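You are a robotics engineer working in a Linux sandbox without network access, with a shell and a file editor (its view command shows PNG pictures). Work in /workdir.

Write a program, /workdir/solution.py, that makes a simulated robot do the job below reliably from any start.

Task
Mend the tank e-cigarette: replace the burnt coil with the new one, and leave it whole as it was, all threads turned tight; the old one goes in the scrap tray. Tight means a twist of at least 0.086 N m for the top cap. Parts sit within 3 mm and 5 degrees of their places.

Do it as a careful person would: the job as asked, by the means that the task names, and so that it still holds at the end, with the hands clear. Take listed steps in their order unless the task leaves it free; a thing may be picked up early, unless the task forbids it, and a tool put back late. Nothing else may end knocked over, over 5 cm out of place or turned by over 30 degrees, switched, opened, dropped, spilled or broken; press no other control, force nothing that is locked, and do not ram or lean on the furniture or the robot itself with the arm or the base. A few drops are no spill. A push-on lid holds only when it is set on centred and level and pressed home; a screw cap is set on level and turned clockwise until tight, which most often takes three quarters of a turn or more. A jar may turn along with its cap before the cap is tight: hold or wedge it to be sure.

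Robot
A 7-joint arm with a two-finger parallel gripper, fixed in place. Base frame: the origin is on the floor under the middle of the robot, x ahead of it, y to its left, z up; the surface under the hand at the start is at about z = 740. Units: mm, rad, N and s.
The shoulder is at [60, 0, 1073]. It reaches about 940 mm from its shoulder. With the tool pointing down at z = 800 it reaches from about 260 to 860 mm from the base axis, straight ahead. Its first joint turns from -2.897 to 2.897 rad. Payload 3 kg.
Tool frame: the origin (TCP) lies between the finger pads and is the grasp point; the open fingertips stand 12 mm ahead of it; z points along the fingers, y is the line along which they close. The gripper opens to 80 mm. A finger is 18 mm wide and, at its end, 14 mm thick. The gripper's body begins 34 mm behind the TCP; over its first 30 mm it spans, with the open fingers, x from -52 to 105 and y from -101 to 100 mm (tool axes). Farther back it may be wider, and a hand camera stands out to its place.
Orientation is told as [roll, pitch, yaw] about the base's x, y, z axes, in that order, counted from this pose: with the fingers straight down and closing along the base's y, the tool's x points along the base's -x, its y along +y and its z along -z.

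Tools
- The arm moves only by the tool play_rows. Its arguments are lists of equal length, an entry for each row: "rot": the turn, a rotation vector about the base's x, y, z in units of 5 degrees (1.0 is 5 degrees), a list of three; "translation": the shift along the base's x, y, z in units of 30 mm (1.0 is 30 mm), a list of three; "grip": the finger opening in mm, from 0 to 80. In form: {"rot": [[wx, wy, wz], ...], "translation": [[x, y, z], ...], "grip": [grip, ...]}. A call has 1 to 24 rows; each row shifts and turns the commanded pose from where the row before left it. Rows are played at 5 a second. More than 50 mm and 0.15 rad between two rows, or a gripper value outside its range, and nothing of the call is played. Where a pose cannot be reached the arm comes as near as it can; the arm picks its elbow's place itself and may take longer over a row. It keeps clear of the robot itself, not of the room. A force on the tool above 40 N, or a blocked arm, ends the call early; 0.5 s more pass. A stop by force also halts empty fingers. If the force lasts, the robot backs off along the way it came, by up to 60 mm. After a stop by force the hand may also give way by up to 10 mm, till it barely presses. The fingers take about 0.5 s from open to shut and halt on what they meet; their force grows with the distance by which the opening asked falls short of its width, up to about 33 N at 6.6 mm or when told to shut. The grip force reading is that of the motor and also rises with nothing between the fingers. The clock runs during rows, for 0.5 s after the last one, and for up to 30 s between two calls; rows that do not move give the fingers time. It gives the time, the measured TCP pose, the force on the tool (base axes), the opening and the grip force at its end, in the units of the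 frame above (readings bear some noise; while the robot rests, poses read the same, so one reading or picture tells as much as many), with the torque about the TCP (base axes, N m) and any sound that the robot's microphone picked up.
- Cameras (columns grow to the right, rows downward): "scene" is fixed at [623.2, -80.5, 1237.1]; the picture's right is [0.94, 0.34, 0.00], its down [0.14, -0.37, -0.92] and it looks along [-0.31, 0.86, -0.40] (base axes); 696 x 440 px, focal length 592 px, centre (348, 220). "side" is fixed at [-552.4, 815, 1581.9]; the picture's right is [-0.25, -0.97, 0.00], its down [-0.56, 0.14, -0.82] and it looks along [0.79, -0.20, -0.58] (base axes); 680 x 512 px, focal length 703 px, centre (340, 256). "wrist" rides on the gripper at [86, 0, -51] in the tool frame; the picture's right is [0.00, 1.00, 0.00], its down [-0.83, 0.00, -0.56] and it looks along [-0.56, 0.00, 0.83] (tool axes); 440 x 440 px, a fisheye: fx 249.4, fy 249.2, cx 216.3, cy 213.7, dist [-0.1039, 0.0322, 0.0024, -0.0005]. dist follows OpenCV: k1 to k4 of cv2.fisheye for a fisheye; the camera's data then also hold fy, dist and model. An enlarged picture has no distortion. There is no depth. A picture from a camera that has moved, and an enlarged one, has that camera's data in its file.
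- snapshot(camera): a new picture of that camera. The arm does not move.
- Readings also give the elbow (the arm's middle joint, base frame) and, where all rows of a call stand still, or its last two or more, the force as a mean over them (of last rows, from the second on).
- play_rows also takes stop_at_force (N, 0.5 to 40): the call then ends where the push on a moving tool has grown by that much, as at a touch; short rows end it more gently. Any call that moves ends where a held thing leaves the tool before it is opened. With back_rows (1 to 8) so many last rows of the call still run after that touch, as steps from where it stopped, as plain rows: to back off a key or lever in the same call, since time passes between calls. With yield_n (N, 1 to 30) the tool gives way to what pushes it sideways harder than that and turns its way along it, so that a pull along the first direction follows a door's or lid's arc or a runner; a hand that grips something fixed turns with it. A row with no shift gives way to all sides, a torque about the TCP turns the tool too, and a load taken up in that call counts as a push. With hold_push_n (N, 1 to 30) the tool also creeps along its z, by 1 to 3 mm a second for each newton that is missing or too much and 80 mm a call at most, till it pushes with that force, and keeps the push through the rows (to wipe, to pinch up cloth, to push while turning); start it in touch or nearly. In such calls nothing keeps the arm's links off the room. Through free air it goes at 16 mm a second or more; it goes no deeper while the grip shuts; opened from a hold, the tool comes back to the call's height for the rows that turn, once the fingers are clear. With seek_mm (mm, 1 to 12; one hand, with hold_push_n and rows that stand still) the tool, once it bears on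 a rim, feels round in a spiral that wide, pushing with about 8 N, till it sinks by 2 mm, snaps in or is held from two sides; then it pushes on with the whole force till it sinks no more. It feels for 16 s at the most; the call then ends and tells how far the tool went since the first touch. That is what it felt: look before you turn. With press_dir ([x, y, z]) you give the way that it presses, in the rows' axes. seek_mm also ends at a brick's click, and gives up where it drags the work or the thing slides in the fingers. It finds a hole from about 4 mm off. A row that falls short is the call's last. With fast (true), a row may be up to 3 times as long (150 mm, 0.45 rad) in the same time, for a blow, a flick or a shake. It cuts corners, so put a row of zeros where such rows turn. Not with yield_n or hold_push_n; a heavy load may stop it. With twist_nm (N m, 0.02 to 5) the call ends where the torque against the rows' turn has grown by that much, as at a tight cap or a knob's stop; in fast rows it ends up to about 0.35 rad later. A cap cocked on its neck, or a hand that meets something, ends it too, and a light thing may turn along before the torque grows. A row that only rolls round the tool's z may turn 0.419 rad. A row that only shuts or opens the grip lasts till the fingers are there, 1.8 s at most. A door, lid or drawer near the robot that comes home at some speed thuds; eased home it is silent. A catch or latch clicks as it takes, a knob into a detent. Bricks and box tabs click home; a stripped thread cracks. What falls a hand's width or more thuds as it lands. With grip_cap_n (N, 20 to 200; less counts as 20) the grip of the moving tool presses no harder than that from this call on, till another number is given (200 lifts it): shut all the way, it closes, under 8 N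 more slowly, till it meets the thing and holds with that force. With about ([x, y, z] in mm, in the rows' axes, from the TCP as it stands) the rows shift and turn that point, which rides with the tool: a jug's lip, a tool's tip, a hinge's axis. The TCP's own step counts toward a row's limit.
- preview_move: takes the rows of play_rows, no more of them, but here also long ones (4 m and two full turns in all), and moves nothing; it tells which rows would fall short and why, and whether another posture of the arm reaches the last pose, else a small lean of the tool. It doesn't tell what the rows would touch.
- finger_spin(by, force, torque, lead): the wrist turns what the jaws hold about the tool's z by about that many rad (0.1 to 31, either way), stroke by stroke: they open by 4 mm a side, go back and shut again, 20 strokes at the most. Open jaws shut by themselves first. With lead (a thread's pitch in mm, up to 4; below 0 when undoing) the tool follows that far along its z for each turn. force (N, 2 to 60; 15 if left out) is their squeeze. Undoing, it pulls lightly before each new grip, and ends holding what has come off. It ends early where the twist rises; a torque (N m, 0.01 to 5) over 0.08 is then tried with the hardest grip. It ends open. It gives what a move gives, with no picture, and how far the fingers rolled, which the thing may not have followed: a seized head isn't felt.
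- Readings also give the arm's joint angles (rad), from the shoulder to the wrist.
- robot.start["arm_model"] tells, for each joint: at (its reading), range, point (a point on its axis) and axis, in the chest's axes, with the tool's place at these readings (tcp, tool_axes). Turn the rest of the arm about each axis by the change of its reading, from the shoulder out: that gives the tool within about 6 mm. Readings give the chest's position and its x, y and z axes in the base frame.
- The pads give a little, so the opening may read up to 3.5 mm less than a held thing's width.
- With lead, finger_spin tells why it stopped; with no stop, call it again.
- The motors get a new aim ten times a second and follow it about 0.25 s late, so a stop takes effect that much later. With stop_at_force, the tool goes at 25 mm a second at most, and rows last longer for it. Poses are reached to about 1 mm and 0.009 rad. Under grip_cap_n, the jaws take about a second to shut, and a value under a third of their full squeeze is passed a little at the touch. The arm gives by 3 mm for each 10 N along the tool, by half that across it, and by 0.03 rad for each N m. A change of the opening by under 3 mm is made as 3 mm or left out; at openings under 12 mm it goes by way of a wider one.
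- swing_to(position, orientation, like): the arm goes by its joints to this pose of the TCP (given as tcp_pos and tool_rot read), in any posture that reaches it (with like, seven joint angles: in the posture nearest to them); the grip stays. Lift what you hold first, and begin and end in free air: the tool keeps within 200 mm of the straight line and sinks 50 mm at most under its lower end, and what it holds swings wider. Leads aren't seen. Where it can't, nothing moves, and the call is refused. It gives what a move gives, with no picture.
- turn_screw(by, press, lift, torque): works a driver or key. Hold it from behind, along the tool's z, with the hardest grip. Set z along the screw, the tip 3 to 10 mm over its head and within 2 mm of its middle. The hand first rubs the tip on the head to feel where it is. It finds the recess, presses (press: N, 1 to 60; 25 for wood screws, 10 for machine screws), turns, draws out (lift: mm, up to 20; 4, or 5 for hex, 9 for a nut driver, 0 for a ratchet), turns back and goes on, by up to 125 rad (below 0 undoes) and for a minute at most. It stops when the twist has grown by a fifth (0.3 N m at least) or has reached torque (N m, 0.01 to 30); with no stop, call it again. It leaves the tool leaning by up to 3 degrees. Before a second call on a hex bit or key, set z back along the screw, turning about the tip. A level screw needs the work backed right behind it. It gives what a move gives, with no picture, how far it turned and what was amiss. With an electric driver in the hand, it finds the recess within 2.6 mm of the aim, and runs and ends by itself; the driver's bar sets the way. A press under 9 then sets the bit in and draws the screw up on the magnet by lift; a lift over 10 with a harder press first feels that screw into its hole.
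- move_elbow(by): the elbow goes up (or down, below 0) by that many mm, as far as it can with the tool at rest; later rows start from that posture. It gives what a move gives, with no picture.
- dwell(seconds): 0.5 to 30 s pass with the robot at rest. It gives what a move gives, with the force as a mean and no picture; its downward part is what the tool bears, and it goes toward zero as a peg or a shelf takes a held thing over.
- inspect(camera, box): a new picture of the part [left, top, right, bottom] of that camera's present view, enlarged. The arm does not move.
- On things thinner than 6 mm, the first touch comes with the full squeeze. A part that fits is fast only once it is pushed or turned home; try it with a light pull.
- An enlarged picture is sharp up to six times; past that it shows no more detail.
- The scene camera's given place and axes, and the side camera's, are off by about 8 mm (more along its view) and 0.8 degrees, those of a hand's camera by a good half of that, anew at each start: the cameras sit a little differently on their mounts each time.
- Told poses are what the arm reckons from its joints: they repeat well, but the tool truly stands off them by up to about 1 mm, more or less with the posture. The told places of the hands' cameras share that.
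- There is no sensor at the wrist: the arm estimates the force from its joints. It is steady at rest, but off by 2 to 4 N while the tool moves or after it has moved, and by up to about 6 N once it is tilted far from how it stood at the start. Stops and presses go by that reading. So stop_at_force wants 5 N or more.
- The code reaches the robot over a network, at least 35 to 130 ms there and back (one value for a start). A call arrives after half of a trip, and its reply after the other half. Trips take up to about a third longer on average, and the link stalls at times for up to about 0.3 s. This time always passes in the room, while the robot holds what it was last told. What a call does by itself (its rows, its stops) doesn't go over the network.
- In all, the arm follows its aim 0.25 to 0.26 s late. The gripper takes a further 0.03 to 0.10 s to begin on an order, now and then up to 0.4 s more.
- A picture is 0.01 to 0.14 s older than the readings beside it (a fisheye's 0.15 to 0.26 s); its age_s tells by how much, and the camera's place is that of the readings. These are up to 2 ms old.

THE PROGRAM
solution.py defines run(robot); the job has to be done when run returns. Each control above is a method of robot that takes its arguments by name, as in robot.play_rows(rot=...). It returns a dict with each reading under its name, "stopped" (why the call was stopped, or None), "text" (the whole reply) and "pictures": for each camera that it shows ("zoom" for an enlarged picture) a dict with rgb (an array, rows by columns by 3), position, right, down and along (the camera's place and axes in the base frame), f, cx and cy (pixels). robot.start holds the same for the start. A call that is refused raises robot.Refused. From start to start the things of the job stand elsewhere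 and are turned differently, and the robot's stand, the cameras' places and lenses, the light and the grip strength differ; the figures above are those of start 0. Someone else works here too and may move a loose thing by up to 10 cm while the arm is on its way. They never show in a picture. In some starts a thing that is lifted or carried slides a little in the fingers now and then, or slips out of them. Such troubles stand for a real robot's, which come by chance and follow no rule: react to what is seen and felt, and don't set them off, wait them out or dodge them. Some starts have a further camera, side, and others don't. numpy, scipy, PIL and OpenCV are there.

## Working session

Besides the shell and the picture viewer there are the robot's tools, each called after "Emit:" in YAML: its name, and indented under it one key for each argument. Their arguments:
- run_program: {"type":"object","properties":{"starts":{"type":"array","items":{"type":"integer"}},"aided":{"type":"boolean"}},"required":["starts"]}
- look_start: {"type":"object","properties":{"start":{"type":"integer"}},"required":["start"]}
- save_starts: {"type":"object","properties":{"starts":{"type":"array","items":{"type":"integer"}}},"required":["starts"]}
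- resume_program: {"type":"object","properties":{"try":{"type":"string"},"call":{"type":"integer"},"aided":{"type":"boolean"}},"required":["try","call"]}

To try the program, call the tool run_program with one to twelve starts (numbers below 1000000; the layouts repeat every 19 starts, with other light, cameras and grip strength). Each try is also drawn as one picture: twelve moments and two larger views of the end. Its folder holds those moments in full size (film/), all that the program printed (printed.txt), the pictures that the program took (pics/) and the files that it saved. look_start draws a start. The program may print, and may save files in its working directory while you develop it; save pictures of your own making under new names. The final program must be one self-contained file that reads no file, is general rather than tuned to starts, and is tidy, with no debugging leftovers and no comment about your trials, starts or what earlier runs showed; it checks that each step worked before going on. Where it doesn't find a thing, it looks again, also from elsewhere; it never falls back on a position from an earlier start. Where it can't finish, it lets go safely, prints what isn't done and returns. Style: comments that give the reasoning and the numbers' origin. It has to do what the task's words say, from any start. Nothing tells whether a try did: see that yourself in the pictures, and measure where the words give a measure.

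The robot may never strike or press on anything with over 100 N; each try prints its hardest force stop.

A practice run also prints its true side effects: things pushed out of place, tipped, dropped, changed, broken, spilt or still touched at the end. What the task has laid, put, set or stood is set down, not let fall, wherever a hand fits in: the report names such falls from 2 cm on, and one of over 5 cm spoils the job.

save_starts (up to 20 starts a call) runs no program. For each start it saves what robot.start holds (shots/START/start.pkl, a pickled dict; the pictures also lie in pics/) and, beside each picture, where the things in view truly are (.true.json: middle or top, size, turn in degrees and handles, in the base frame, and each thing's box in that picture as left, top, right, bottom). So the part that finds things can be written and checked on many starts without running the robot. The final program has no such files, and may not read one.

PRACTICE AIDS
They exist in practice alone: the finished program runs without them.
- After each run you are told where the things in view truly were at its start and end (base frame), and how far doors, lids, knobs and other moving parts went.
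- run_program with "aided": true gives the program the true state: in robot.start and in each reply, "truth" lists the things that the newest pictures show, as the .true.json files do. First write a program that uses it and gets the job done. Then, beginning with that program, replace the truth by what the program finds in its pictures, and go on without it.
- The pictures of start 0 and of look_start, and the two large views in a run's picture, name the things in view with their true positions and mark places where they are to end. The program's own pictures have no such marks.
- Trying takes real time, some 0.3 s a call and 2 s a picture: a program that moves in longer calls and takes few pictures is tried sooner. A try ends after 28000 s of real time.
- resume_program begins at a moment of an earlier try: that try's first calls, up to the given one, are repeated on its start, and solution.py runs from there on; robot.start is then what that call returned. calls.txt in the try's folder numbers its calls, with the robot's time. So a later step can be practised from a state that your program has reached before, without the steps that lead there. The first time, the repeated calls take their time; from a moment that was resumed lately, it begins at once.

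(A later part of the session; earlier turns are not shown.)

```bash
cd /workdir && cat dev/mk.sh && wc -l src/prog.py dev/debug.py && sed -n 1,420p src/prog.py
```

```text
#!/bin/sh
cd /workdir; cat src/prog.py dev/debug.py > solution.py; python -c "import solution"
 1246 src/prog.py
   64 dev/debug.py
 1310 total
"""Replace the burnt coil of a tank e-cigarette.

The tank is a stack: a base on the battery, the coil pushed into the base, the glass set over it and
the top cap screwed down on both. The cap and the glass are taken off and stood on the table, the burnt
coil is twisted out and set in the tray, and the stack is built up again with the new coil.

All parts are turned, so each is found by fitting its circles and walls to an enlarged picture from the
hand's camera. Each step looks before it grips, looks again at what it holds, and is checked afterwards;
a part that was moved or has slipped is searched for and taken up as it lies.
Units are mm, rad and N. Sizes of the parts and of the hand were measured in close pictures.
"""
from collections import namedtuple
from functools import cached_property, lru_cache

import cv2
import numpy as np
from scipy.spatial.transform import Rotation

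UP = np.array([0.0, 0.0, 1.0])
TABLE = 740.0  # the height of the work surface
TABLE_RGB = np.array([75.0, 100.0, 80.0])  # pictures are balanced so that the table has this colour
SHOULDER = np.array([60.0, 0.0])

# The hand, in tool axes. Boxes are (lowest corner, highest corner).
CAMERA_AT = np.array([86.0, 0.0, -51.0])
CAMERA_AXES = np.array([[0, 1, 0], [-0.82687, 0, -0.56239], [-0.56239, 0, 0.82687]])
PALM = [((-30, -101, -100), (30, 101, -34)), ((-52, -22, -90), (-28, 22, -44))]
CAMERA_AND_WRIST = [((30, -18, -90), (105, 18, -44)), ((-55, -55, -230), (55, 55, -100))]
GROOVES = np.array([0.0, 0.0, 5.5])  # the pads' V-grooves cross here, and centre a round part

# Pointing level, the hand reaches the tank when it comes in 55 degrees askew to the arm. It gets
# there without running the last joint into its stop by way of a yaw of -1 rad. Both count from the arm.
LEVEL_YAW = np.radians(55 - 180)
YAW_BEFORE_LEVEL = -1.0

# The task asks for 0.086 N m. The wrist's torque is only an estimate, so ask for twice that.
TIGHT = 0.17
THREAD_PITCH = 0.85
TRIES = 6


class Mishap(Exception):
    """A step went wrong in a way that a fresh look and another try may put right."""


class Stuck(Exception):
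    """The job can't be finished."""


def unit(v):
    return v / np.maximum(np.linalg.norm(v, axis=-1, keepdims=True), 1e-9)


def turn(rotvec):
    return Rotation.from_rotvec(rotvec).as_matrix()


def heading(angle):
    return np.array([np.cos(angle), np.sin(angle), 0.0])


def azimuth(point):
    return np.arctan2(*(point[:2] - SHOULDER)[::-1])


def wrap_near(angle, other):
    return other + (angle - other + np.pi) % (2 * np.pi) - np.pi


def tool_axes(yaw, pitch=0.0):
    """At pitch 0 the fingers point down and the camera sits opposite the heading `yaw`."""
    return turn(yaw * UP) @ turn([0, pitch, 0]) @ np.diag([-1.0, 1.0, -1.0])


def ramp(x, zero, one):
    """A soft threshold: 0 at `zero`, 1 at `one` and beyond."""
    return np.clip((x - zero) / (one - zero), 0, 1)


def sample(image, px):
    """The image's values at a 2-D array of pixel positions; 0 outside it."""
    px = np.clip(px, -9, 9999).astype(np.float32)
    return cv2.remap(image, px[..., 0], px[..., 1], cv2.INTER_LINEAR)


def opened(mask, width):
    """What is left of a mask where a disc of this width, in pixels, fits into it."""
    inner = cv2.distanceTransform(mask.astype(np.uint8), cv2.DIST_L2, 5) > width / 2
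    return mask & (cv2.distanceTransform((~inner).astype(np.uint8), cv2.DIST_L2, 5) <= width / 2 + 1)


def behind_boxes(points, eye, boxes):
    """Which points the boxes hide from the eye; all in the boxes' axes."""
    hidden = np.zeros(points.shape[:-1], bool)
    with np.errstate(divide="ignore", invalid="ignore"):
        for low, high in boxes:
            a, b = (low - points) / (eye - points), (high - points) / (eye - points)
            hidden |= np.maximum(np.minimum(a, b).max(-1), 0) < np.minimum(np.maximum(a, b).min(-1), 1)
    return hidden


# ---------------------------------------------------------------- pictures

class View:
    """A picture with its camera's pose; the rows of `axes` are right, down and along."""

    def __init__(self, pic, eye, axes, gain=1.0):
        self.eye, self.axes = np.array(eye), np.array(axes)
        self.focal = np.array([pic["f"], pic.get("fy", pic["f"])])
        self.centre = np.array([pic["cx"], pic["cy"]])
        self.dist = pic["dist"] if pic.get("model") == "fisheye" else None
        # The green table is in nearly every picture and serves as a grey card.
        few = cv2.blur(pic["rgb"], (5, 5))[::4, ::4].reshape(-1, 3) * gain
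        table = (few[:, 1] > 1.13 * few[:, 0]) & (few[:, 1] > 1.02 * few[:, 2]) & (few[:, 1] > 20)
        self.gain = gain * TABLE_RGB / np.median(few[table], axis=0) if table.mean() > 0.08 else gain
        self.rgb = (pic["rgb"] * self.gain).astype(np.float32)

    def project(self, points):
        q = (points - self.eye) @ self.axes.T
        if self.dist is None:
            flat = q[..., :2] / np.maximum(q[..., 2:], 1e-6)
        else:
            angle = np.arctan2(np.linalg.norm(q[..., :2], axis=-1, keepdims=True), q[..., 2:])
            flat = unit(q[..., :2]) * angle * np.polyval([*self.dist[::-1], 1], angle ** 2)
        return flat * self.focal + self.centre

    def on_level(self, px, z):
        """The points at height z that these pixels show; nan where a ray doesn't fall."""
        flat = (np.asarray(px, float).reshape(-1, 2) - self.centre) / self.focal
        if self.dist is None:
            rays = np.c_[flat, np.ones(len(flat))]
        else:
            bent = angle = np.linalg.norm(flat, axis=1, keepdims=True)
            for _ in range(8):
                angle = bent / np.polyval([*self.dist[::-1], 1], angle ** 2)
            rays = np.c_[unit(flat) * np.sin(angle), np.cos(angle)]
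        rays = unit(rays @ self.axes)
        return self.eye + rays * (z - self.eye[2]) / np.where(rays[:, 2:] < -0.1, rays[:, 2:], np.nan)

    def scale(self, point):
        """Pixels per mm at a point."""
        offset = point - self.eye
        return self.focal[0] / (offset @ self.axes[2] if self.dist is None else np.linalg.norm(offset))

    def shows(self, px):
        inside = ((px > 4) & (px < np.array(self.rgb.shape[1::-1]) - 5)).all(-1)
        # The corners of a fisheye picture are black.
        return inside if self.dist is None else inside & (np.linalg.norm(px - self.centre, axis=-1) < 235)

    @cached_property
    def colours(self):
        """How well each pixel fits each colour, 0 to 1.

        Log ratios of the channels don't change with shade. As (red/green, blue/green) they read about:
        table (-0.27, -0.2), O-rings (1.1, 0), tray (0.85, -0.6), glass (-0.1, -0.35), battery (-0.6, 0.45).
        """
        r, g, b = np.log(cv2.GaussianBlur(self.rgb, (0, 0), 0.8) + 6).transpose(2, 0, 1)
        warm, cool, light = r - g, b - g, np.exp((r + g + b) / 3) - 6
        return {
            "green": ramp(warm, -0.10, -0.18) * ramp(cool, 0.02, -0.06) * ramp(cool, -0.52, -0.42),
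            "blue": ramp(cool, 0.12, 0.26) * ramp(warm, -0.15, -0.30),
            "orange": ramp(warm, 0.45, 0.60) * ramp(cool, -0.20, -0.32),
            "red": ramp(warm, 0.25, 0.50) * ramp(cool + 0.25 * warm, -0.20, -0.05),
            "amber": ramp(warm - cool, 0.03, 0.15) * ramp(warm, 0.40, 0.25),
            "dark": ramp(light, 65, 45) * ramp(warm, -0.25, -0.15),
            "pale": ramp(light, 45, 65) * ramp(warm, 0.35, 0.2),
        }

    def blobs(self, colour):
        """The pixels, as (column, row), of each patch of a colour."""
        mask = cv2.morphologyEx((self.colours[colour] > 0.5).astype(np.uint8), cv2.MORPH_CLOSE, np.ones((3, 3)))
        count, labels, stats, _ = cv2.connectedComponentsWithStats(mask)
        return [np.argwhere(labels == k)[:, ::-1] for k in range(1, count) if stats[k, cv2.CC_STAT_AREA] > 25]

    @cached_property
    def slopes(self):
        smooth = cv2.GaussianBlur(self.rgb, (0, 0), 1.1)
        return cv2.Sobel(smooth, -1, 1, 0) / 8, cv2.Sobel(smooth, -1, 0, 1) / 8

    @cached_property
    def grain(self):
        """The slope that noise alone gives: most of a picture is plain surface."""
        return 0.2 + float(np.percentile(np.linalg.norm(np.dstack(self.slopes), axis=2), 30))

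    @cached_property
    def crests(self):
        """Thin edges, as vectors at twice their normal's angle so that polarity doesn't count."""
        gx, gy = self.slopes
        double = np.dstack([(gx * gx - gy * gy).sum(2), 2 * (gx * gy).sum(2)])
        strength = np.sqrt(np.linalg.norm(double, axis=2))
        angle = np.arctan2(double[..., 1], double[..., 0]) / 2
        normal = np.dstack([np.cos(angle), np.sin(angle)])
        px = np.dstack(np.meshgrid(np.arange(gx.shape[1]), np.arange(gx.shape[0])))
        near, far = ([sample(strength, px + side * step * normal) for side in (-1, 1)] for step in (1, 3))
        # Shading slopes as well, but evenly; an edge stands out from the slope 3 px beside it.
        rise = np.maximum(strength - np.minimum(*far), 0) * (strength >= np.maximum(*near))
        return (unit(double) * (rise ** 2 / (rise ** 2 + (1.5 * self.grain) ** 2))[..., None]).astype(np.float32)

    def normals(self, points, tangents):
        """Where points of a contour lie in the picture, and the contour's normals there."""
        px = self.project(points)
        along = unit(self.project(points + 0.1 * tangents) - px)
        return px, np.c_[along[:, 1], -along[:, 0]]

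    def edges(self, px, normals, reach):
        """The best edge within `reach` pixels along each normal: its distance and its weight."""
        steps = np.linspace(-reach, reach, 2 * int(3 * reach) + 1)
        gx, gy = (sample(s, px[:, None] + steps[:, None] * normals[:, None]) for s in self.slopes)
        across = np.linalg.norm(gx * normals[:, None, :1] + gy * normals[:, None, 1:], axis=2)
        clean = (across ** 2 / ((gx * gx + gy * gy).sum(2) + 2 * self.grain ** 2)) ** 2
        peak = np.zeros(across.shape, bool)
        peak[:, 1:-1] = (across[:, 1:-1] >= across[:, :-2]) & (across[:, 1:-1] > across[:, 2:])
        best = (peak * np.sqrt(across) * clean * np.exp(-(steps / reach) ** 2)).argmax(1)
        return steps[best], (peak * clean)[np.arange(len(px)), best]


# ---------------------------------------------------------------- models, and fitting them to pictures

class Pose:
    """Where a part is: the middle of its lower end, and its axis toward the upper end.

    `side`, a direction across the axis, matters only for what isn't round.
    """

    def __init__(self, foot, axis=UP, side=(0, 0, 0)):
        self.foot, self.axis, self.side = np.array(foot, float), unit(np.array(axis, float)), np.array(side, float)

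    def at(self, z):
        return self.foot + z * self.axis

    def moved(self, shift, R=np.eye(3), about=np.zeros(3)):
        return Pose(about + R @ (self.foot - about) + shift, R @ self.axis, R @ self.side)


class Part:
    """A turned part, with z along its axis from its lower end.

    outline: (z, r) of its outside; rims: (r, z) of circles that show as edges; walls: (r, from z, to z)
    of cylinders; marks: (colour, r, z) of coloured circles, the most telling one first; seat: the height of
    its lower end over the base's in the tank; hold: the z at which the pads take it; squeeze: the grip force.
    """

    def __init__(self, name, outline, rims, walls, marks, seat=0.0, hold=0.0, squeeze=33):
        self.name, self.outline = name, np.array(outline, float)
        self.rims, self.walls, self.marks = rims, walls, marks
        self.seat, self.hold, self.squeeze = seat, hold, squeeze
        self.length, self.radius = self.outline.max(0)

    def middle(self, pose):
        return pose.at(self.length / 2)

    def flipped(self, pose):
        return Pose(pose.at(self.length), -pose.axis)

    def surface(self, pose):
        """Points on the part's outside."""
        across = np.linalg.svd(pose.axis[None])[2][1:]
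        circle = np.array([heading(a)[:2] for a in np.linspace(0, 2 * np.pi, 16, endpoint=False)]) @ across
        return np.concatenate([pose.at(z) + r * circle for z, r in self.outline])

    def hides(self, pose, points, eye):
        """Which of these points the part hides from the eye."""
        rays = unit(eye - points)
        size = np.hypot(self.length / 2, self.radius)
        first = np.maximum(0.6, ((self.middle(pose) - points) * rays).sum(1) - size)
        sight = (points - pose.foot)[:, None] + rays[:, None] * (first[:, None] + np.arange(0, 2 * size, 0.8))[..., None]
        z = sight @ pose.axis
        r = np.linalg.norm(sight - z[..., None] * pose.axis, axis=-1)
        return (r < np.interp(z, *self.outline.T, left=0, right=0) - 0.3).any(1)

    def drawing(self, pose, view, screen):
        """What the view should show: contour points with their tangents, and points by colour."""
        to_eye = view.eye - pose.foot
        front = unit(to_eye - pose.axis * (to_eye @ pose.axis))
        side = np.cross(pose.axis, front)

        def on_wall(r, z, angle):
            out = np.cos(angle)[:, None] * front + np.sin(angle)[:, None] * side
            return pose.foot + np.reshape(z, (-1, 1)) * pose.axis + r * out, np.cross(pose.axis, out)

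        def seen(points):
            return ~(self.hides(pose, points, view.eye) | screen(points))

        lines = [on_wall(r, z, np.linspace(-np.pi, np.pi, int(5 * r) + 12, endpoint=False)) for r, z in self.rims]
        for r, low, high in self.walls:
            z = np.arange(low, high, 0.8)
            grazing = np.full(len(z), np.arccos(r / max(to_eye @ front, r)))
            lines += [(on_wall(r, z, s * grazing)[0], np.tile(pose.axis, (len(z), 1))) for s in (-1, 1)]
        points, tangents = (np.concatenate(each) for each in zip(*lines))
        # Only the near side of a mark: toward its ends it blurs into the background.
        marks = [(colour, on_wall(r, z, np.linspace(-1, 1, 15))[0]) for colour, r, z in self.marks]
        marks = [(colour, p[seen(p)]) for colour, p in marks]
        keep = seen(points)
        return points[keep], tangents[keep], [(colour, p) for colour, p in marks if len(p) > 2]


class Fingers:
    """The straight edges of the black pads and the white fingers; the pose is the tool's."""

    # For one finger, in tool axes, with y counted outward from the pad's face.
    EDGES = [((8.47, 9.53, -2), (8.47, 9.53, 10)), ((6.75, 1.5, 11.37), (6.75, 8.5, 11.37)),
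             ((6, 8.26, -5.38), (-7, 8.26, -5.38)), ((-9.17, 1.43, -5), (-9.87, 6.93, -4.85)),
             ((7.92, 14.78, -2), (7.87, 14.78, 9))]
    MARKS = [("dark", (8.4, 7, -2), (8.4, 7, 10)), ("pale", (8.2, 12, -2), (8.2, 12, 10))]
    length = 8.0

    def __init__(self, opening):
        self.opening = opening

    def middle(self, pose):
        return pose.at(self.length / 2)

    def drawing(self, pose, view, screen):
        R = np.c_[np.cross(pose.side, pose.axis), pose.side, pose.axis]

        def both(a, b):
            line = np.linspace(a, b, 12) + [0, self.opening / 2, 0]
            return pose.foot + np.array([line, line * [1, -1, 1]]) @ R.T

        lines = np.concatenate([both(a, b) for a, b in self.EDGES])
        tangents = unit(np.gradient(lines, axis=1))
        marks = [(colour, both(a, b).reshape(-1, 3)) for colour, a, b in self.MARKS]
        return lines.reshape(-1, 3), tangents.reshape(-1, 3), marks


BASE = Part(
    "base",
    outline=[(0, 13), (8.6, 12.9), (8.61, 10.35), (10.75, 10.35), (12.05, 9.05), (12.06, 7.45), (15.2, 7.45)],
    rims=[(13, -0.35), (12.92, 8.6), (10.53, 9.36), (10.33, 10.75), (9.06, 12.04), (7.48, 16)],
    walls=[(13.2, 1, 6)], marks=[("red", 10.45, 10.05)])
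COIL = dict(
    outline=[(0, 5.3), (0.7, 6.05), (6.65, 6.05), (6.66, 7.2), (8.8, 7.2), (8.81, 6.58), (20.1, 6.58), (20.9, 5.8)],
    rims=[(6.03, 0.7), (6.1, 2.37), (6.08, 3.63), (7.21, 6.67), (7.21, 8.8), (6.6, 17.95), (6.57, 19.2), (6.51, 20.1),
          (5.04, 20.9), (2.52, 20.9)],
    walls=[(6.06, 1, 6), (6.58, 9, 17)], seat=9.1, hold=16.3)
RED_RINGS = [("red", 6.6, 18.6), ("red", 6.1, 3)]
NEW_COIL = Part("new coil", marks=RED_RINGS + [("pale", 6.58, 16.5)], **COIL)
OLD_COIL = Part("burnt coil", marks=RED_RINGS + [("dark", 6.58, 16.5)], **COIL)
GLASS = Part(
    "glass", outline=[(0, 12.7), (24.9, 12.7)], rims=[(12.76, 0.78), (12.7, 24.92), (11.17, 24.93)],
    walls=[(12.68, 1, 23)], marks=[("amber", 12.7, 14), ("amber", 11.9, 24.93)], seat=8.4, hold=15.0, squeeze=20)
CAP = Part(
    "top cap",
    outline=[(0, 9.4), (20.4, 9.4), (20.45, 13), (33.4, 13), (34.4, 12), (34.41, 7), (37.4, 7), (37.41, 6.5),
             (49.4, 6.5), (50.4, 5.5)],
    rims=[(9.4, 0), (13, 20.42), (12.98, 33.37), (11.97, 34.41), (6.98, 34.43), (7, 37.43), (6.48, 49.43),
          (5.48, 50.46)],
    walls=[(9.42, 1, 19), (13.27, 21, 31), (6.45, 38, 48)], marks=[("dark", 6.5, 43)], seat=12.35, hold=28.0)
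BASE_HEIGHT = 85.3  # the battery's top over the table

Fit = namedtuple("Fit", "pose edges colour")  # with the shares of the contour and of the marks that were found


def colour_share(view, marks, shifts):
    shares = [sample(view.colours[colour], view.project(p + shifts[:, None])).mean(1) for colour, p in marks]
    return np.prod(shares, axis=0) ** (1 / len(shares)) if shares else np.zeros(len(shifts))


def search(view, model, guesses, frame, reach, screen):
    """Slide each guess along the first two columns of `frame`; the poses that fit best come first.

    The parts have many parallel rims 1 to 3 mm apart, so just following the nearest edges from a rough
    guess would often end one rim off.
    """
    step = max(0.5, reach / 14)
    blur = max(1.0, 0.6 * step * view.scale(guesses[0].foot))
    field = cv2.GaussianBlur(view.crests, (0, 0), blur) * np.float32(2.5 * blur)  # 1 on a clear edge
    grid = np.arange(-reach, reach + step / 2, step)
    shifts = np.dstack(np.meshgrid(grid, grid)).reshape(-1, 2) @ frame[:, :2].T
    found = []
    for guess in guesses:
        points, tangents, marks = model.drawing(guess, view, screen)
        if len(points) >= 30:
            nx, ny = view.normals(points, tangents)[1].T
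            agree = sample(field, view.project(points + shifts[:, None])) * np.c_[nx * nx - ny * ny, 2 * nx * ny]
            score = np.clip(agree.sum(2), -0.3, 1).mean(1) + 0.3 * colour_share(view, marks, shifts)
            found.append((score.max(), guess.moved(shifts[score.argmax()])))
    return [pose for _, pose in sorted(found, key=lambda each: -each[0])]


def snap_to_edges(view, model, pose, frame, slack, screen):
    """Least squares on the nearest edges. slack: the shifts and turns to expect along frame's columns."""
    total, prior, scale = np.zeros(6), 1 / np.square(slack), view.scale(pose.foot)
    for reach in np.maximum(2.0, scale * np.array([0.8, 0.6, 0.45, 0.35, 0.3])):
        points, tangents, marks = model.drawing(pose, view, screen)
        if len(points) < 30:
            return Fit(pose, 0.0, 0.0)
        px, normals = view.normals(points, tangents)
        gap, weight = view.edges(px, normals, reach)
        weight = weight * view.shows(px)
        moves = list(frame.T) + [np.cross(e, points - model.middle(pose)) for e in frame.T]
        J = np.array([((view.project(points + 1e-3 * m) - px) * normals).sum(1) / 1e-3 for m in moves]).T
        step = np.zeros(6)
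        for _ in range(4):
            # Neighbouring points err together, so each counts as if it were good to 2 px only.
            w = weight / (1 + ((gap - J @ step) / (0.3 * reach)) ** 2) / 2 ** 2
            step = np.linalg.solve(J.T @ (w[:, None] * J) + np.diag(prior), J.T @ (w * gap) - prior * total)
        total += step
        pose = pose.moved(frame @ step[:3], turn(frame @ step[3:]), model.middle(pose))
    hit = (weight > 0.3) & (np.abs(gap - J @ step) < max(1.0, 0.13 * scale))
    return Fit(pose, hit.mean(), colour_share(view, marks, np.zeros((1, 3)))[0])


def best_fit(view, model, guesses, frame, reach, slack, screen):
    fits = [Fit(guesses[0], 0.0, 0.0)]
    for pose in search(view, model, guesses, frame, reach, screen)[:4]:
        if reach > 8:
            pose = (search(view, model, [pose], frame, 2.5, screen) or [pose])[0]
        fits.append(snap_to_edges(view, model, pose, frame, slack, screen))
    return max(fits, key=lambda fit: fit.edges + 0.3 * fit.colour)


def resting_poses(part, middle, floor):
    """Every way in which a part can rest on a level floor, with its middle over a point."""
    stands = Pose([*middle[:2], floor])
    poses = [stands] + ([] if part is GLASS else [Pose(stands.at(part.length), -UP)])
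    # A coil lies on its flange and its upper end; the cap on its ring, or on that and its chimney.
    for slope in {GLASS: [0], CAP: [0, 0.19]}.get(part, [-0.055]):
        for angle in np.arange(0, np.pi if part is GLASS else 2 * np.pi, np.pi / 18):
            axis = unit(heading(angle) + slope * UP)
```

```bash
cd /workdir && sed -n 420,830p src/prog.py
```

```text
            axis = unit(heading(angle) + slope * UP)
            pose = Pose(middle - axis * part.length / 2, axis)
            poses.append(pose.moved(UP * (floor - part.surface(pose)[:, 2].min())))
    return poses


# ---------------------------------------------------------------- the arm and its camera

def finger_boxes(opening):
    """Each finger is a pad, and a stem that flares outward behind it."""
    return [((-9, min(s * near, s * far), back), (9, max(s * near, s * far), front)) for s in (-1, 1)
            for near, far, back, front in ((opening / 2, opening / 2 + 14.3, -4, 12),
                                           (opening / 2 + 8, opening / 2 + 28, -34, -4))]


@lru_cache
def hand_points(opening):
    """Points on the outside of the hand, at most 8 mm apart."""
    points = []
    for low, high in PALM + CAMERA_AND_WRIST + finger_boxes(opening):
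        grid = np.stack(np.meshgrid(*[np.linspace(a, b, int((b - a) / 8) + 2) for a, b in zip(low, high)]), -1)
        points.append(grid[((grid == low) | (grid == high)).any(-1)])
    return np.concatenate(points)


class Arm:
    """Moves in terms of the TCP, a yaw and a pitch: the fingers always close along a level line."""

    def __init__(self, robot):
        self.robot, self.state = robot, robot.start
        self.grip = float(np.clip(self.opening, 0, 80))
        self.part = self.held = None  # what the fingers hold, and its pose in tool axes
        self.yaw = 0.0
        self.recount_yaw()

    @property
    def p(self):
        return np.array(self.state["tcp_pos"], float)

    @property
    def R(self):
        return Rotation.from_euler("xyz", self.state["tool_rot"]).as_matrix() @ tool_axes(0)

    @property
    def opening(self):
        return self.state["opening"]

    @property
    def pitch(self):
        return np.arctan2(-self.R[:, 2] @ heading(self.yaw), -self.R[2, 2])

    @property
    def carried(self):
        return self.held.moved(self.p, self.R)

    def recount_yaw(self):
        """Take the yaw's whole turns from the last joint, which reads 0 when the yaw is the arm's azimuth."""
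        self.track_yaw(azimuth(self.p) - self.state["joint angles"][6])

    def track_yaw(self, about):
        self.yaw = wrap_near(np.arctan2(-self.R[0, 1], self.R[1, 1]), about)

    def way(self, corners, step=30.0):
        """Poses (TCP, yaw, pitch) along straight legs, each at most one row from the last."""
        poses = []
        for (p, *angles), (q, *to) in zip(corners, corners[1:]):
            # A row may turn 0.15 rad.
            rows = max(np.linalg.norm(q - p) / step, np.linalg.norm(np.subtract(to, angles)) / 0.13)
            for t in np.linspace(0, 1, int(rows) + 2)[1:]:
                poses.append((p + t * (q - p), *(np.array(angles) + t * np.subtract(to, angles))))
        return poses

    def rows(self, poses):
        """The shifts and turns that lead through these poses."""
        path = [(self.p, self.R)] + [(p, tool_axes(yaw, pitch)) for p, yaw, pitch in poses]
        return ([q - p for (p, _), (q, _) in zip(path, path[1:])],
                [Rotation.from_matrix(Q @ R.T).as_rotvec() for (_, R), (_, Q) in zip(path, path[1:])])

    def in_units(self, shifts, turns):
        return dict(translation=(np.array(shifts) / 30).tolist(), rot=(np.array(turns) / np.radians(5)).tolist(),
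                    grip=[self.grip] * len(shifts))

    def reaches(self, p, yaw, pitch):
        """Whether the arm can get to a pose, and to 60 mm above it."""
        here, above = (self.p, self.yaw, self.pitch), (p + 60 * UP, yaw, pitch)
        poses = [[a + t * (b - a) for a, b in zip(here, above)] for t in np.linspace(0, 1, 9)[1:]]
        rows = self.rows(poses + [(p, yaw, pitch)])
        return "would fall short" not in self.robot.preview_move(**self.in_units(*rows))

    def play(self, shifts, turns, **options):
        """One call of play_rows, from mm and rad; notices a held part's loss."""
        self.state = self.robot.play_rows(**self.in_units(shifts, turns), **options)
        self.track_yaw(self.yaw + np.sum(turns, axis=0)[2] / 2)
        if self.part and self.opening < 8:
            part, self.part = self.part, None
            raise Mishap(f"the {part.name} slipped out of the fingers")
        return self.state["stopped"]

    def follow(self, poses, **options):
        """Go through these poses. Returns why the arm stopped early, or None."""
        # The arm lags by 0.25 s and a picture by as much again, so one still row ends the move.
        shifts, turns = self.rows(poses + poses[-1:])
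        for k in range(0, len(shifts), 24):
            if self.play(shifts[k:k + 24], turns[k:k + 24], **options):
                return self.state["stopped"]
        return None

    def go(self, p, yaw=None, pitch=None, step=30.0, **options):
        to = (np.array(p, float), self.yaw if yaw is None else yaw, self.pitch if pitch is None else pitch)
        return self.follow(self.way([(self.p, self.yaw, self.pitch), to], step), **options)

    def go_exactly(self, p, yaw, pitch, within):
        """Friction in the joints leaves up to 1 mm of a move undone; ask again for what is missing."""
        for _ in range(6):
            askew = Rotation.from_matrix(self.R.T @ tool_axes(yaw, pitch)).magnitude()
            if np.linalg.norm((p - self.p) * [1, 1, 0.5]) < within and askew < 0.015:
                break
            self.go(p, yaw, pitch)
        if np.linalg.norm(p - self.p) > 3:
            raise Mishap("the hand can't get to its place")

    def lower(self, by, force, step=2.0):
        """Go straight down until the push grows by `force`; returns whether it did."""
        rows = min(24, int(by / step) + 1)
        return bool(self.play([-UP * by / rows] * rows, np.zeros((rows, 3)), stop_at_force=force))

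    def set_grip(self, opening, **options):
        self.grip = float(opening)
        self.play(np.zeros((3, 3)), np.zeros((3, 3)), **options)

    def let_go(self, room=14):
        self.part = None
        self.set_grip(min(80, self.opening + room))

    def spin(self, **options):
        self.state = self.robot.finger_spin(**options)
        self.recount_yaw()
        return self.state["text"]


class Eye:
    """The hand's camera. Its pose is taken from the tool's, so that their common error drops out."""

    def __init__(self, arm):
        self.arm, self.robot = arm, arm.robot
        self.at, self.axes = CAMERA_AT, CAMERA_AXES
        self.room = None
        self.wide = self.robot.start["pictures"]["wrist"]
        self.gain = self.view(self.wide, 1.0).gain

    def view(self, pic, gain):
        return View(pic, self.arm.p + self.arm.R @ self.at, self.axes @ self.arm.R.T, gain)

    def snapshot(self):
        view = self.view(self.robot.snapshot(camera="wrist")["pictures"]["wrist"], self.gain)
        self.gain = view.gain
        return view

    def zoom(self, points, margin):
        """An enlarged picture of some points and a margin, in mm, around them."""
        wide = self.view(self.wide, 1.0)
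        px = wide.project(points)
        size = wide.rgb.shape[0]
        half = np.ptp(px, axis=0).max() / 2 + margin * wide.scale(points.mean(0))
        half = np.clip(half, size / 12, size / 2)  # past six times there is no more detail
        centre = np.clip((px.min(0) + px.max(0)) / 2, half, size - half)
        box = [int(v) for v in (*(centre - half), *(centre + half))]
        return self.view(self.robot.inspect(camera="wrist", box=box)["pictures"]["zoom"], self.gain)

    def behind_hand(self, points):
        """Which points the fingers and the palm hide."""
        return behind_boxes((points - self.arm.p) @ self.arm.R, self.at, PALM + finger_boxes(self.arm.opening))

    def calibrate(self):
        """The camera sits some 5 mm off its told place, more along its view; the fingers show by how much."""
        arm = self.arm
        arm.set_grip(44)
        tool, fingers = Pose(arm.p, arm.R[:, 2], arm.R[:, 1]), Fingers(arm.opening)
        for reach, depth in ((16, 27), (2, 1.5)):
            view = self.zoom(fingers.drawing(tool, None, None)[0], reach + 5)
            guesses = [tool.moved(d * view.axes[2]) for d in np.arange(-depth, depth + 0.1, 1.5)]
            fit = best_fit(view, fingers, guesses, view.axes.T, reach, [3, 3, 3, 0.005, 0.005, 0.005], None)
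            if fit.edges < 0.65:
                return False
            seen = np.c_[np.cross(fit.pose.side, fit.pose.axis), fit.pose.side, fit.pose.axis]
            self.at, self.axes = (view.eye - fit.pose.foot) @ seen, view.axes @ seen
        return True

    def locate(self, part, guesses, reach, rise=1.0, tilt=0.01, view=None):
        """The pose of a part that isn't in the hand, or None if it isn't within `reach` of a guess.

        rise and tilt: by how much its height and its axis may differ from the guess.
        """
        arm = self.arm
        view = view or self.zoom(np.concatenate([part.surface(guess) for guess in guesses]), reach + 2)

        def screen(points):
            hidden = self.behind_hand(points)
            if arm.part:
                hidden |= arm.part.hides(arm.carried, points, view.eye)
            if self.room and part is not BASE:
                hidden |= BASE.hides(Pose(self.room.base), points, view.eye)
            return hidden

        fit = best_fit(view, part, guesses, np.eye(3), reach, [3, 3, rise, tilt, tilt, 0.1], screen)
        return fit.pose if fit.edges > 0.42 and fit.colour > 0.25 else None

    def check_grip(self):
        """Measure how the part sits in the fingers; it can slide between the pads and turn about their line."""
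        arm, part = self.arm, self.arm.part
        view = self.zoom(part.surface(arm.carried), 7)
        frame, pads = arm.R[:, [0, 2, 1]], arm.p + arm.R @ GROOVES
        for reach, swing in ((4, 0.1), (12, 0.9)):
            guesses = [arm.carried.moved(0, turn(a * frame[:, 2]), pads) for a in np.arange(-swing, swing + 0.01, 0.1)]
            fit = best_fit(view, part, guesses, frame, reach, [2, 2, 0.5, 0.01, 0.01, 0.06], self.behind_hand)
            if fit.edges > 0.5 and fit.colour > 0.2:
                arm.held = fit.pose.moved(-arm.R.T @ arm.p, arm.R.T)
                return True
        return False


# ---------------------------------------------------------------- what stands on the table

class Room:
    """A map of the table around the tank, to keep the hand off things."""

    CELL, HALF = 2.0, 480.0
    LOW = 31.0  # the holder is the highest of the low things; the tray and the block are lower
    LEAN = 0.35  # the leaflet's board leans back by 0.5 mm for each mm of height
    # From the foot of the tank's base, with x along the battery. The holder's box has 4 mm to spare.
    BATTERY = ((-15, -14, -BASE_HEIGHT), (33, 14, 0))
    HOLDER = ((-32, -31, -BASE_HEIGHT), (48, 31, LOW - BASE_HEIGHT))
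    HEADINGS = [turn(a * UP) for a in np.radians(np.arange(0, 360, 5))]

    def __init__(self, base):
        self.base, self.corner = base, base[:2] - self.HALF
        steps = np.arange(0, 2 * self.HALF, self.CELL)
        self.cells = np.dstack([*np.meshgrid(self.corner[0] + steps, self.corner[1] + steps),
                                np.full((len(steps),) * 2, TABLE)])
        self.bare = np.zeros(self.cells.shape[:2], bool)
        self.to_tall = self.to_low = None
        self.votes = np.zeros(len(self.HEADINGS))  # for the way that the battery faces
        self.stack = CAP.seat + CAP.length  # how high the tank stands over its base
        self.loose = {}  # the parts on the table, with their poses

    @property
    def facing(self):
        return self.HEADINGS[self.votes.argmax()]

    def distances(self, mask):
        outside, inside = (cv2.distanceTransform(m.astype(np.uint8), cv2.DIST_L2, 5) for m in (~mask, mask))
        return (outside - inside) * np.float32(self.CELL)

    def hidden(self, points, view, R, boxes):
        return behind_boxes((points - self.base) @ R, (view.eye - self.base) @ R, boxes)

    def read(self, view, eye, colour):
        """Which cells a picture shows, and which of them in this colour."""
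        px = view.project(self.cells)
        shown = view.shows(px) & ~eye.behind_hand(self.cells)
        return shown, shown & (sample(view.colours[colour], px) > 0.5)

    def add(self, view, eye):
        """Pictures from different places add up: a cell that one of them shows green is bare."""
        self.bare |= self.read(view, eye, "green")[1]
        # Only the leaflet's board and what lies past the table's edge are over 110 mm across.
        self.to_tall = self.distances(opened(~self.bare, 110 / self.CELL))
        self.to_low = self.distances(opened(~self.bare, 3))
        blue = self.cells[self.read(view, eye, "blue")[1] & (self.to_tall > 0)]
        self.votes += [self.hidden(blue, view, R, [self.BATTERY]).sum() for R in self.HEADINGS]

    def refresh(self, view, eye):
        """Loose things may have been moved: believe the newest picture, except behind the e-cigarette."""
        shown, bare = self.read(view, eye, "green")
        tank = ((-17, -17, 0), (17, 17, self.stack + 4))
        shown &= ~self.hidden(self.cells, view, self.facing, [self.HOLDER, tank, np.add(self.BATTERY, [[-4], [4]])])
        self.bare = np.where(shown, bare, self.bare)
        self.to_low = self.distances(opened(~self.bare, 3))

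    def forget(self, part, pose, view):
        """Clear the cells that a part covers or hides, and 6 mm for the blur, as it is about to be taken."""
        self.loose.pop(part, None)
        outline = (view.on_level(view.project(part.surface(pose)), TABLE)[:, :2] - self.corner) / self.CELL
        cover = cv2.fillConvexPoly(np.zeros(self.bare.shape, np.uint8), cv2.convexHull(outline.astype(np.int32)), 1)
        self.bare |= self.distances(cover > 0) < 6
        self.to_low = self.distances(opened(~self.bare, 3))

    def odd_spots(self, view, eye, part):
        """Points where something of a part's size lies on the table or in the tray, the likeliest first."""
        level = self.cells + part.radius * UP
        px = view.project(level)
        green, amber, orange, tint = (sample(view.colours[name], px)
                                      for name in ("green", "amber", "orange", part.marks[0][0]))
        tray = cv2.dilate(orange, np.ones((3, 3)))  # its blurred edge looks amber or red
        thing = np.maximum(1 - green, amber) * (1 - tray)
        thing[~view.shows(px) | eye.behind_hand(level) | (self.to_tall < 0)] = 1

        def around(image, radii):
            return cv2.GaussianBlur(image, (0, 0), radii * part.radius / self.CELL)

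        heat = (around(thing, 0.8) - 1.3 * around(thing, 2.2)) * (1 + 2 * around(tint * thing, 0.8))
        peaks = (heat == cv2.dilate(heat, np.ones((11, 11)))) & (heat > 0.04)
        # The tank's own parts don't count.
        tank = view.project(np.linspace(self.base, self.base + self.stack * UP, 8))
        return [p for p in level[peaks][np.argsort(-heat[peaks])]
                if np.linalg.norm(tank - view.project(p), axis=1).min() > 14 * view.scale(self.base)]

    def lookup(self, distances, points):
        return sample(distances, (np.reshape(points, (1, -1, 3))[..., :2] - self.corner) / self.CELL)[0]

    def clearance(self, points, low_things=True):
        """The least distance from these points to anything that stands on the table."""
        def column(centre, radius, top):
            return np.maximum(np.linalg.norm((points - centre)[:, :2], axis=1) - radius, points[:, 2] - top)

        height = points[:, 2] - TABLE
        local = (points - self.base) @ self.facing
        gaps = [np.maximum(self.lookup(self.to_tall, points) + self.LEAN * height, height - 280),
                np.linalg.norm(local - np.clip(local, *self.BATTERY), axis=1),
                column(self.base, 13, self.base[2] + self.stack)]
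        if low_things:
            gaps.append(np.maximum(self.lookup(self.to_low, points), height - self.LOW))
        for part, pose in self.loose.items():
            outside = part.surface(pose) - part.middle(pose)
            gaps.append(column(part.middle(pose), np.linalg.norm(outside[:, :2], axis=1).max(),
                               part.middle(pose)[2] + outside[:, 2].max()))
        return min(gap.min() for gap in gaps)

    def hand_clearance(self, p, yaw, pitch, opening, low_things=True):
        return self.clearance(p + hand_points(round(opening)) @ tool_axes(yaw, pitch).T, low_things)


def batteries(view):
    """Places of blue patches of the battery's size, each with the share of green around it.

    The leaflet shows blue batteries too, but on white.
    """
    found = []
    for px in view.blobs("blue"):
        point = view.on_level(px.mean(0), TABLE + 0.75 * BASE_HEIGHT)[0]
        if np.isfinite(point).all() and 250 < np.hypot(*point[:2]) < 950:
            scale = view.scale(point)
            if 500 < len(px) / scale ** 2 < 5000:
                ring = px.mean(0) + np.array([[r * scale * heading(a)[:2] for a in np.arange(0, 6.2, 0.2)] for r in (50, 65)])
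                found.append((sample(view.colours["green"], ring).mean(), point))
    return sorted((each for each in found if each[0] > 0.15), key=lambda each: -each[0])


# ---------------------------------------------------------------- the job

Grasp = namedtuple("Grasp", "swing pitch")  # swing: the hand's yaw, less the heading of a lying part's lower end


def stands(pose):
    return abs(pose.axis[2]) > 0.8


class Job:
    def __init__(self, robot):
        self.robot, self.arm = robot, Arm(robot)
        self.eye = Eye(self.arm)
        self.room = self.tray = None
        self.home = {}  # by seat: where each part of the tank was seen before it was taken off
        self.blocked = set()  # grasps on the way to which the hand met something
        self.to_do = []

    def mend(self):
        steps = [("find the e-cigarette, the tray and the new coil", self.survey),
                 ("unscrew the top cap", lambda: self.take_off(CAP, self.unscrew, self.park)),
                 ("lift off the glass", lambda: self.take_off(GLASS, lambda: None, self.park)),
                 ("put the burnt coil in the tray", self.scrap_old_coil),
                 ("push in the new coil", lambda: self.put_on(NEW_COIL)),
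                 ("set the glass on", lambda: self.put_on(GLASS)),
                 ("screw the top cap tight", lambda: self.put_on(CAP))]
        self.to_do = [name for name, _ in steps]
        for name, step in steps:
            step()
            print("Done:", self.to_do.pop(0))

    def tries(self, what, attempt):
        """Run a step until it reports success."""
        for _ in range(TRIES):
            try:
                if attempt():
                    return
            except Mishap as mishap:
                print(f"While trying to {what}: {mishap}.")
                self.free_hand()
        raise Stuck(f"couldn't {what}")

    def free_hand(self):
        """Set down what the fingers hold, if anything, and rise clear."""
        if self.arm.part:
            try:
                self.park()
            except Mishap:
                self.arm.lower(max(1.0, self.arm.p[2] - TABLE - 12), 6, step=8)
        self.arm.let_go()
        self.arm.go(self.arm.p + 45 * UP)

    # ---- getting about

    def travel(self, p, yaw, pitch=0.0):
        """Go up, across and down, at the lowest height at which the hand and its load clear everything."""
        arm = self.arm
        body = hand_points(round(max(arm.grip, arm.opening)))
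        if arm.part:
            body = np.r_[body, arm.part.surface(arm.held)]
        for level in np.arange(max(arm.p[2], p[2]), TABLE + 500, 10):
            start, end = np.r_[arm.p[:2], level], np.r_[p[:2], level]
            corners = [(start, arm.yaw, arm.pitch), (end, yaw, pitch)]
```

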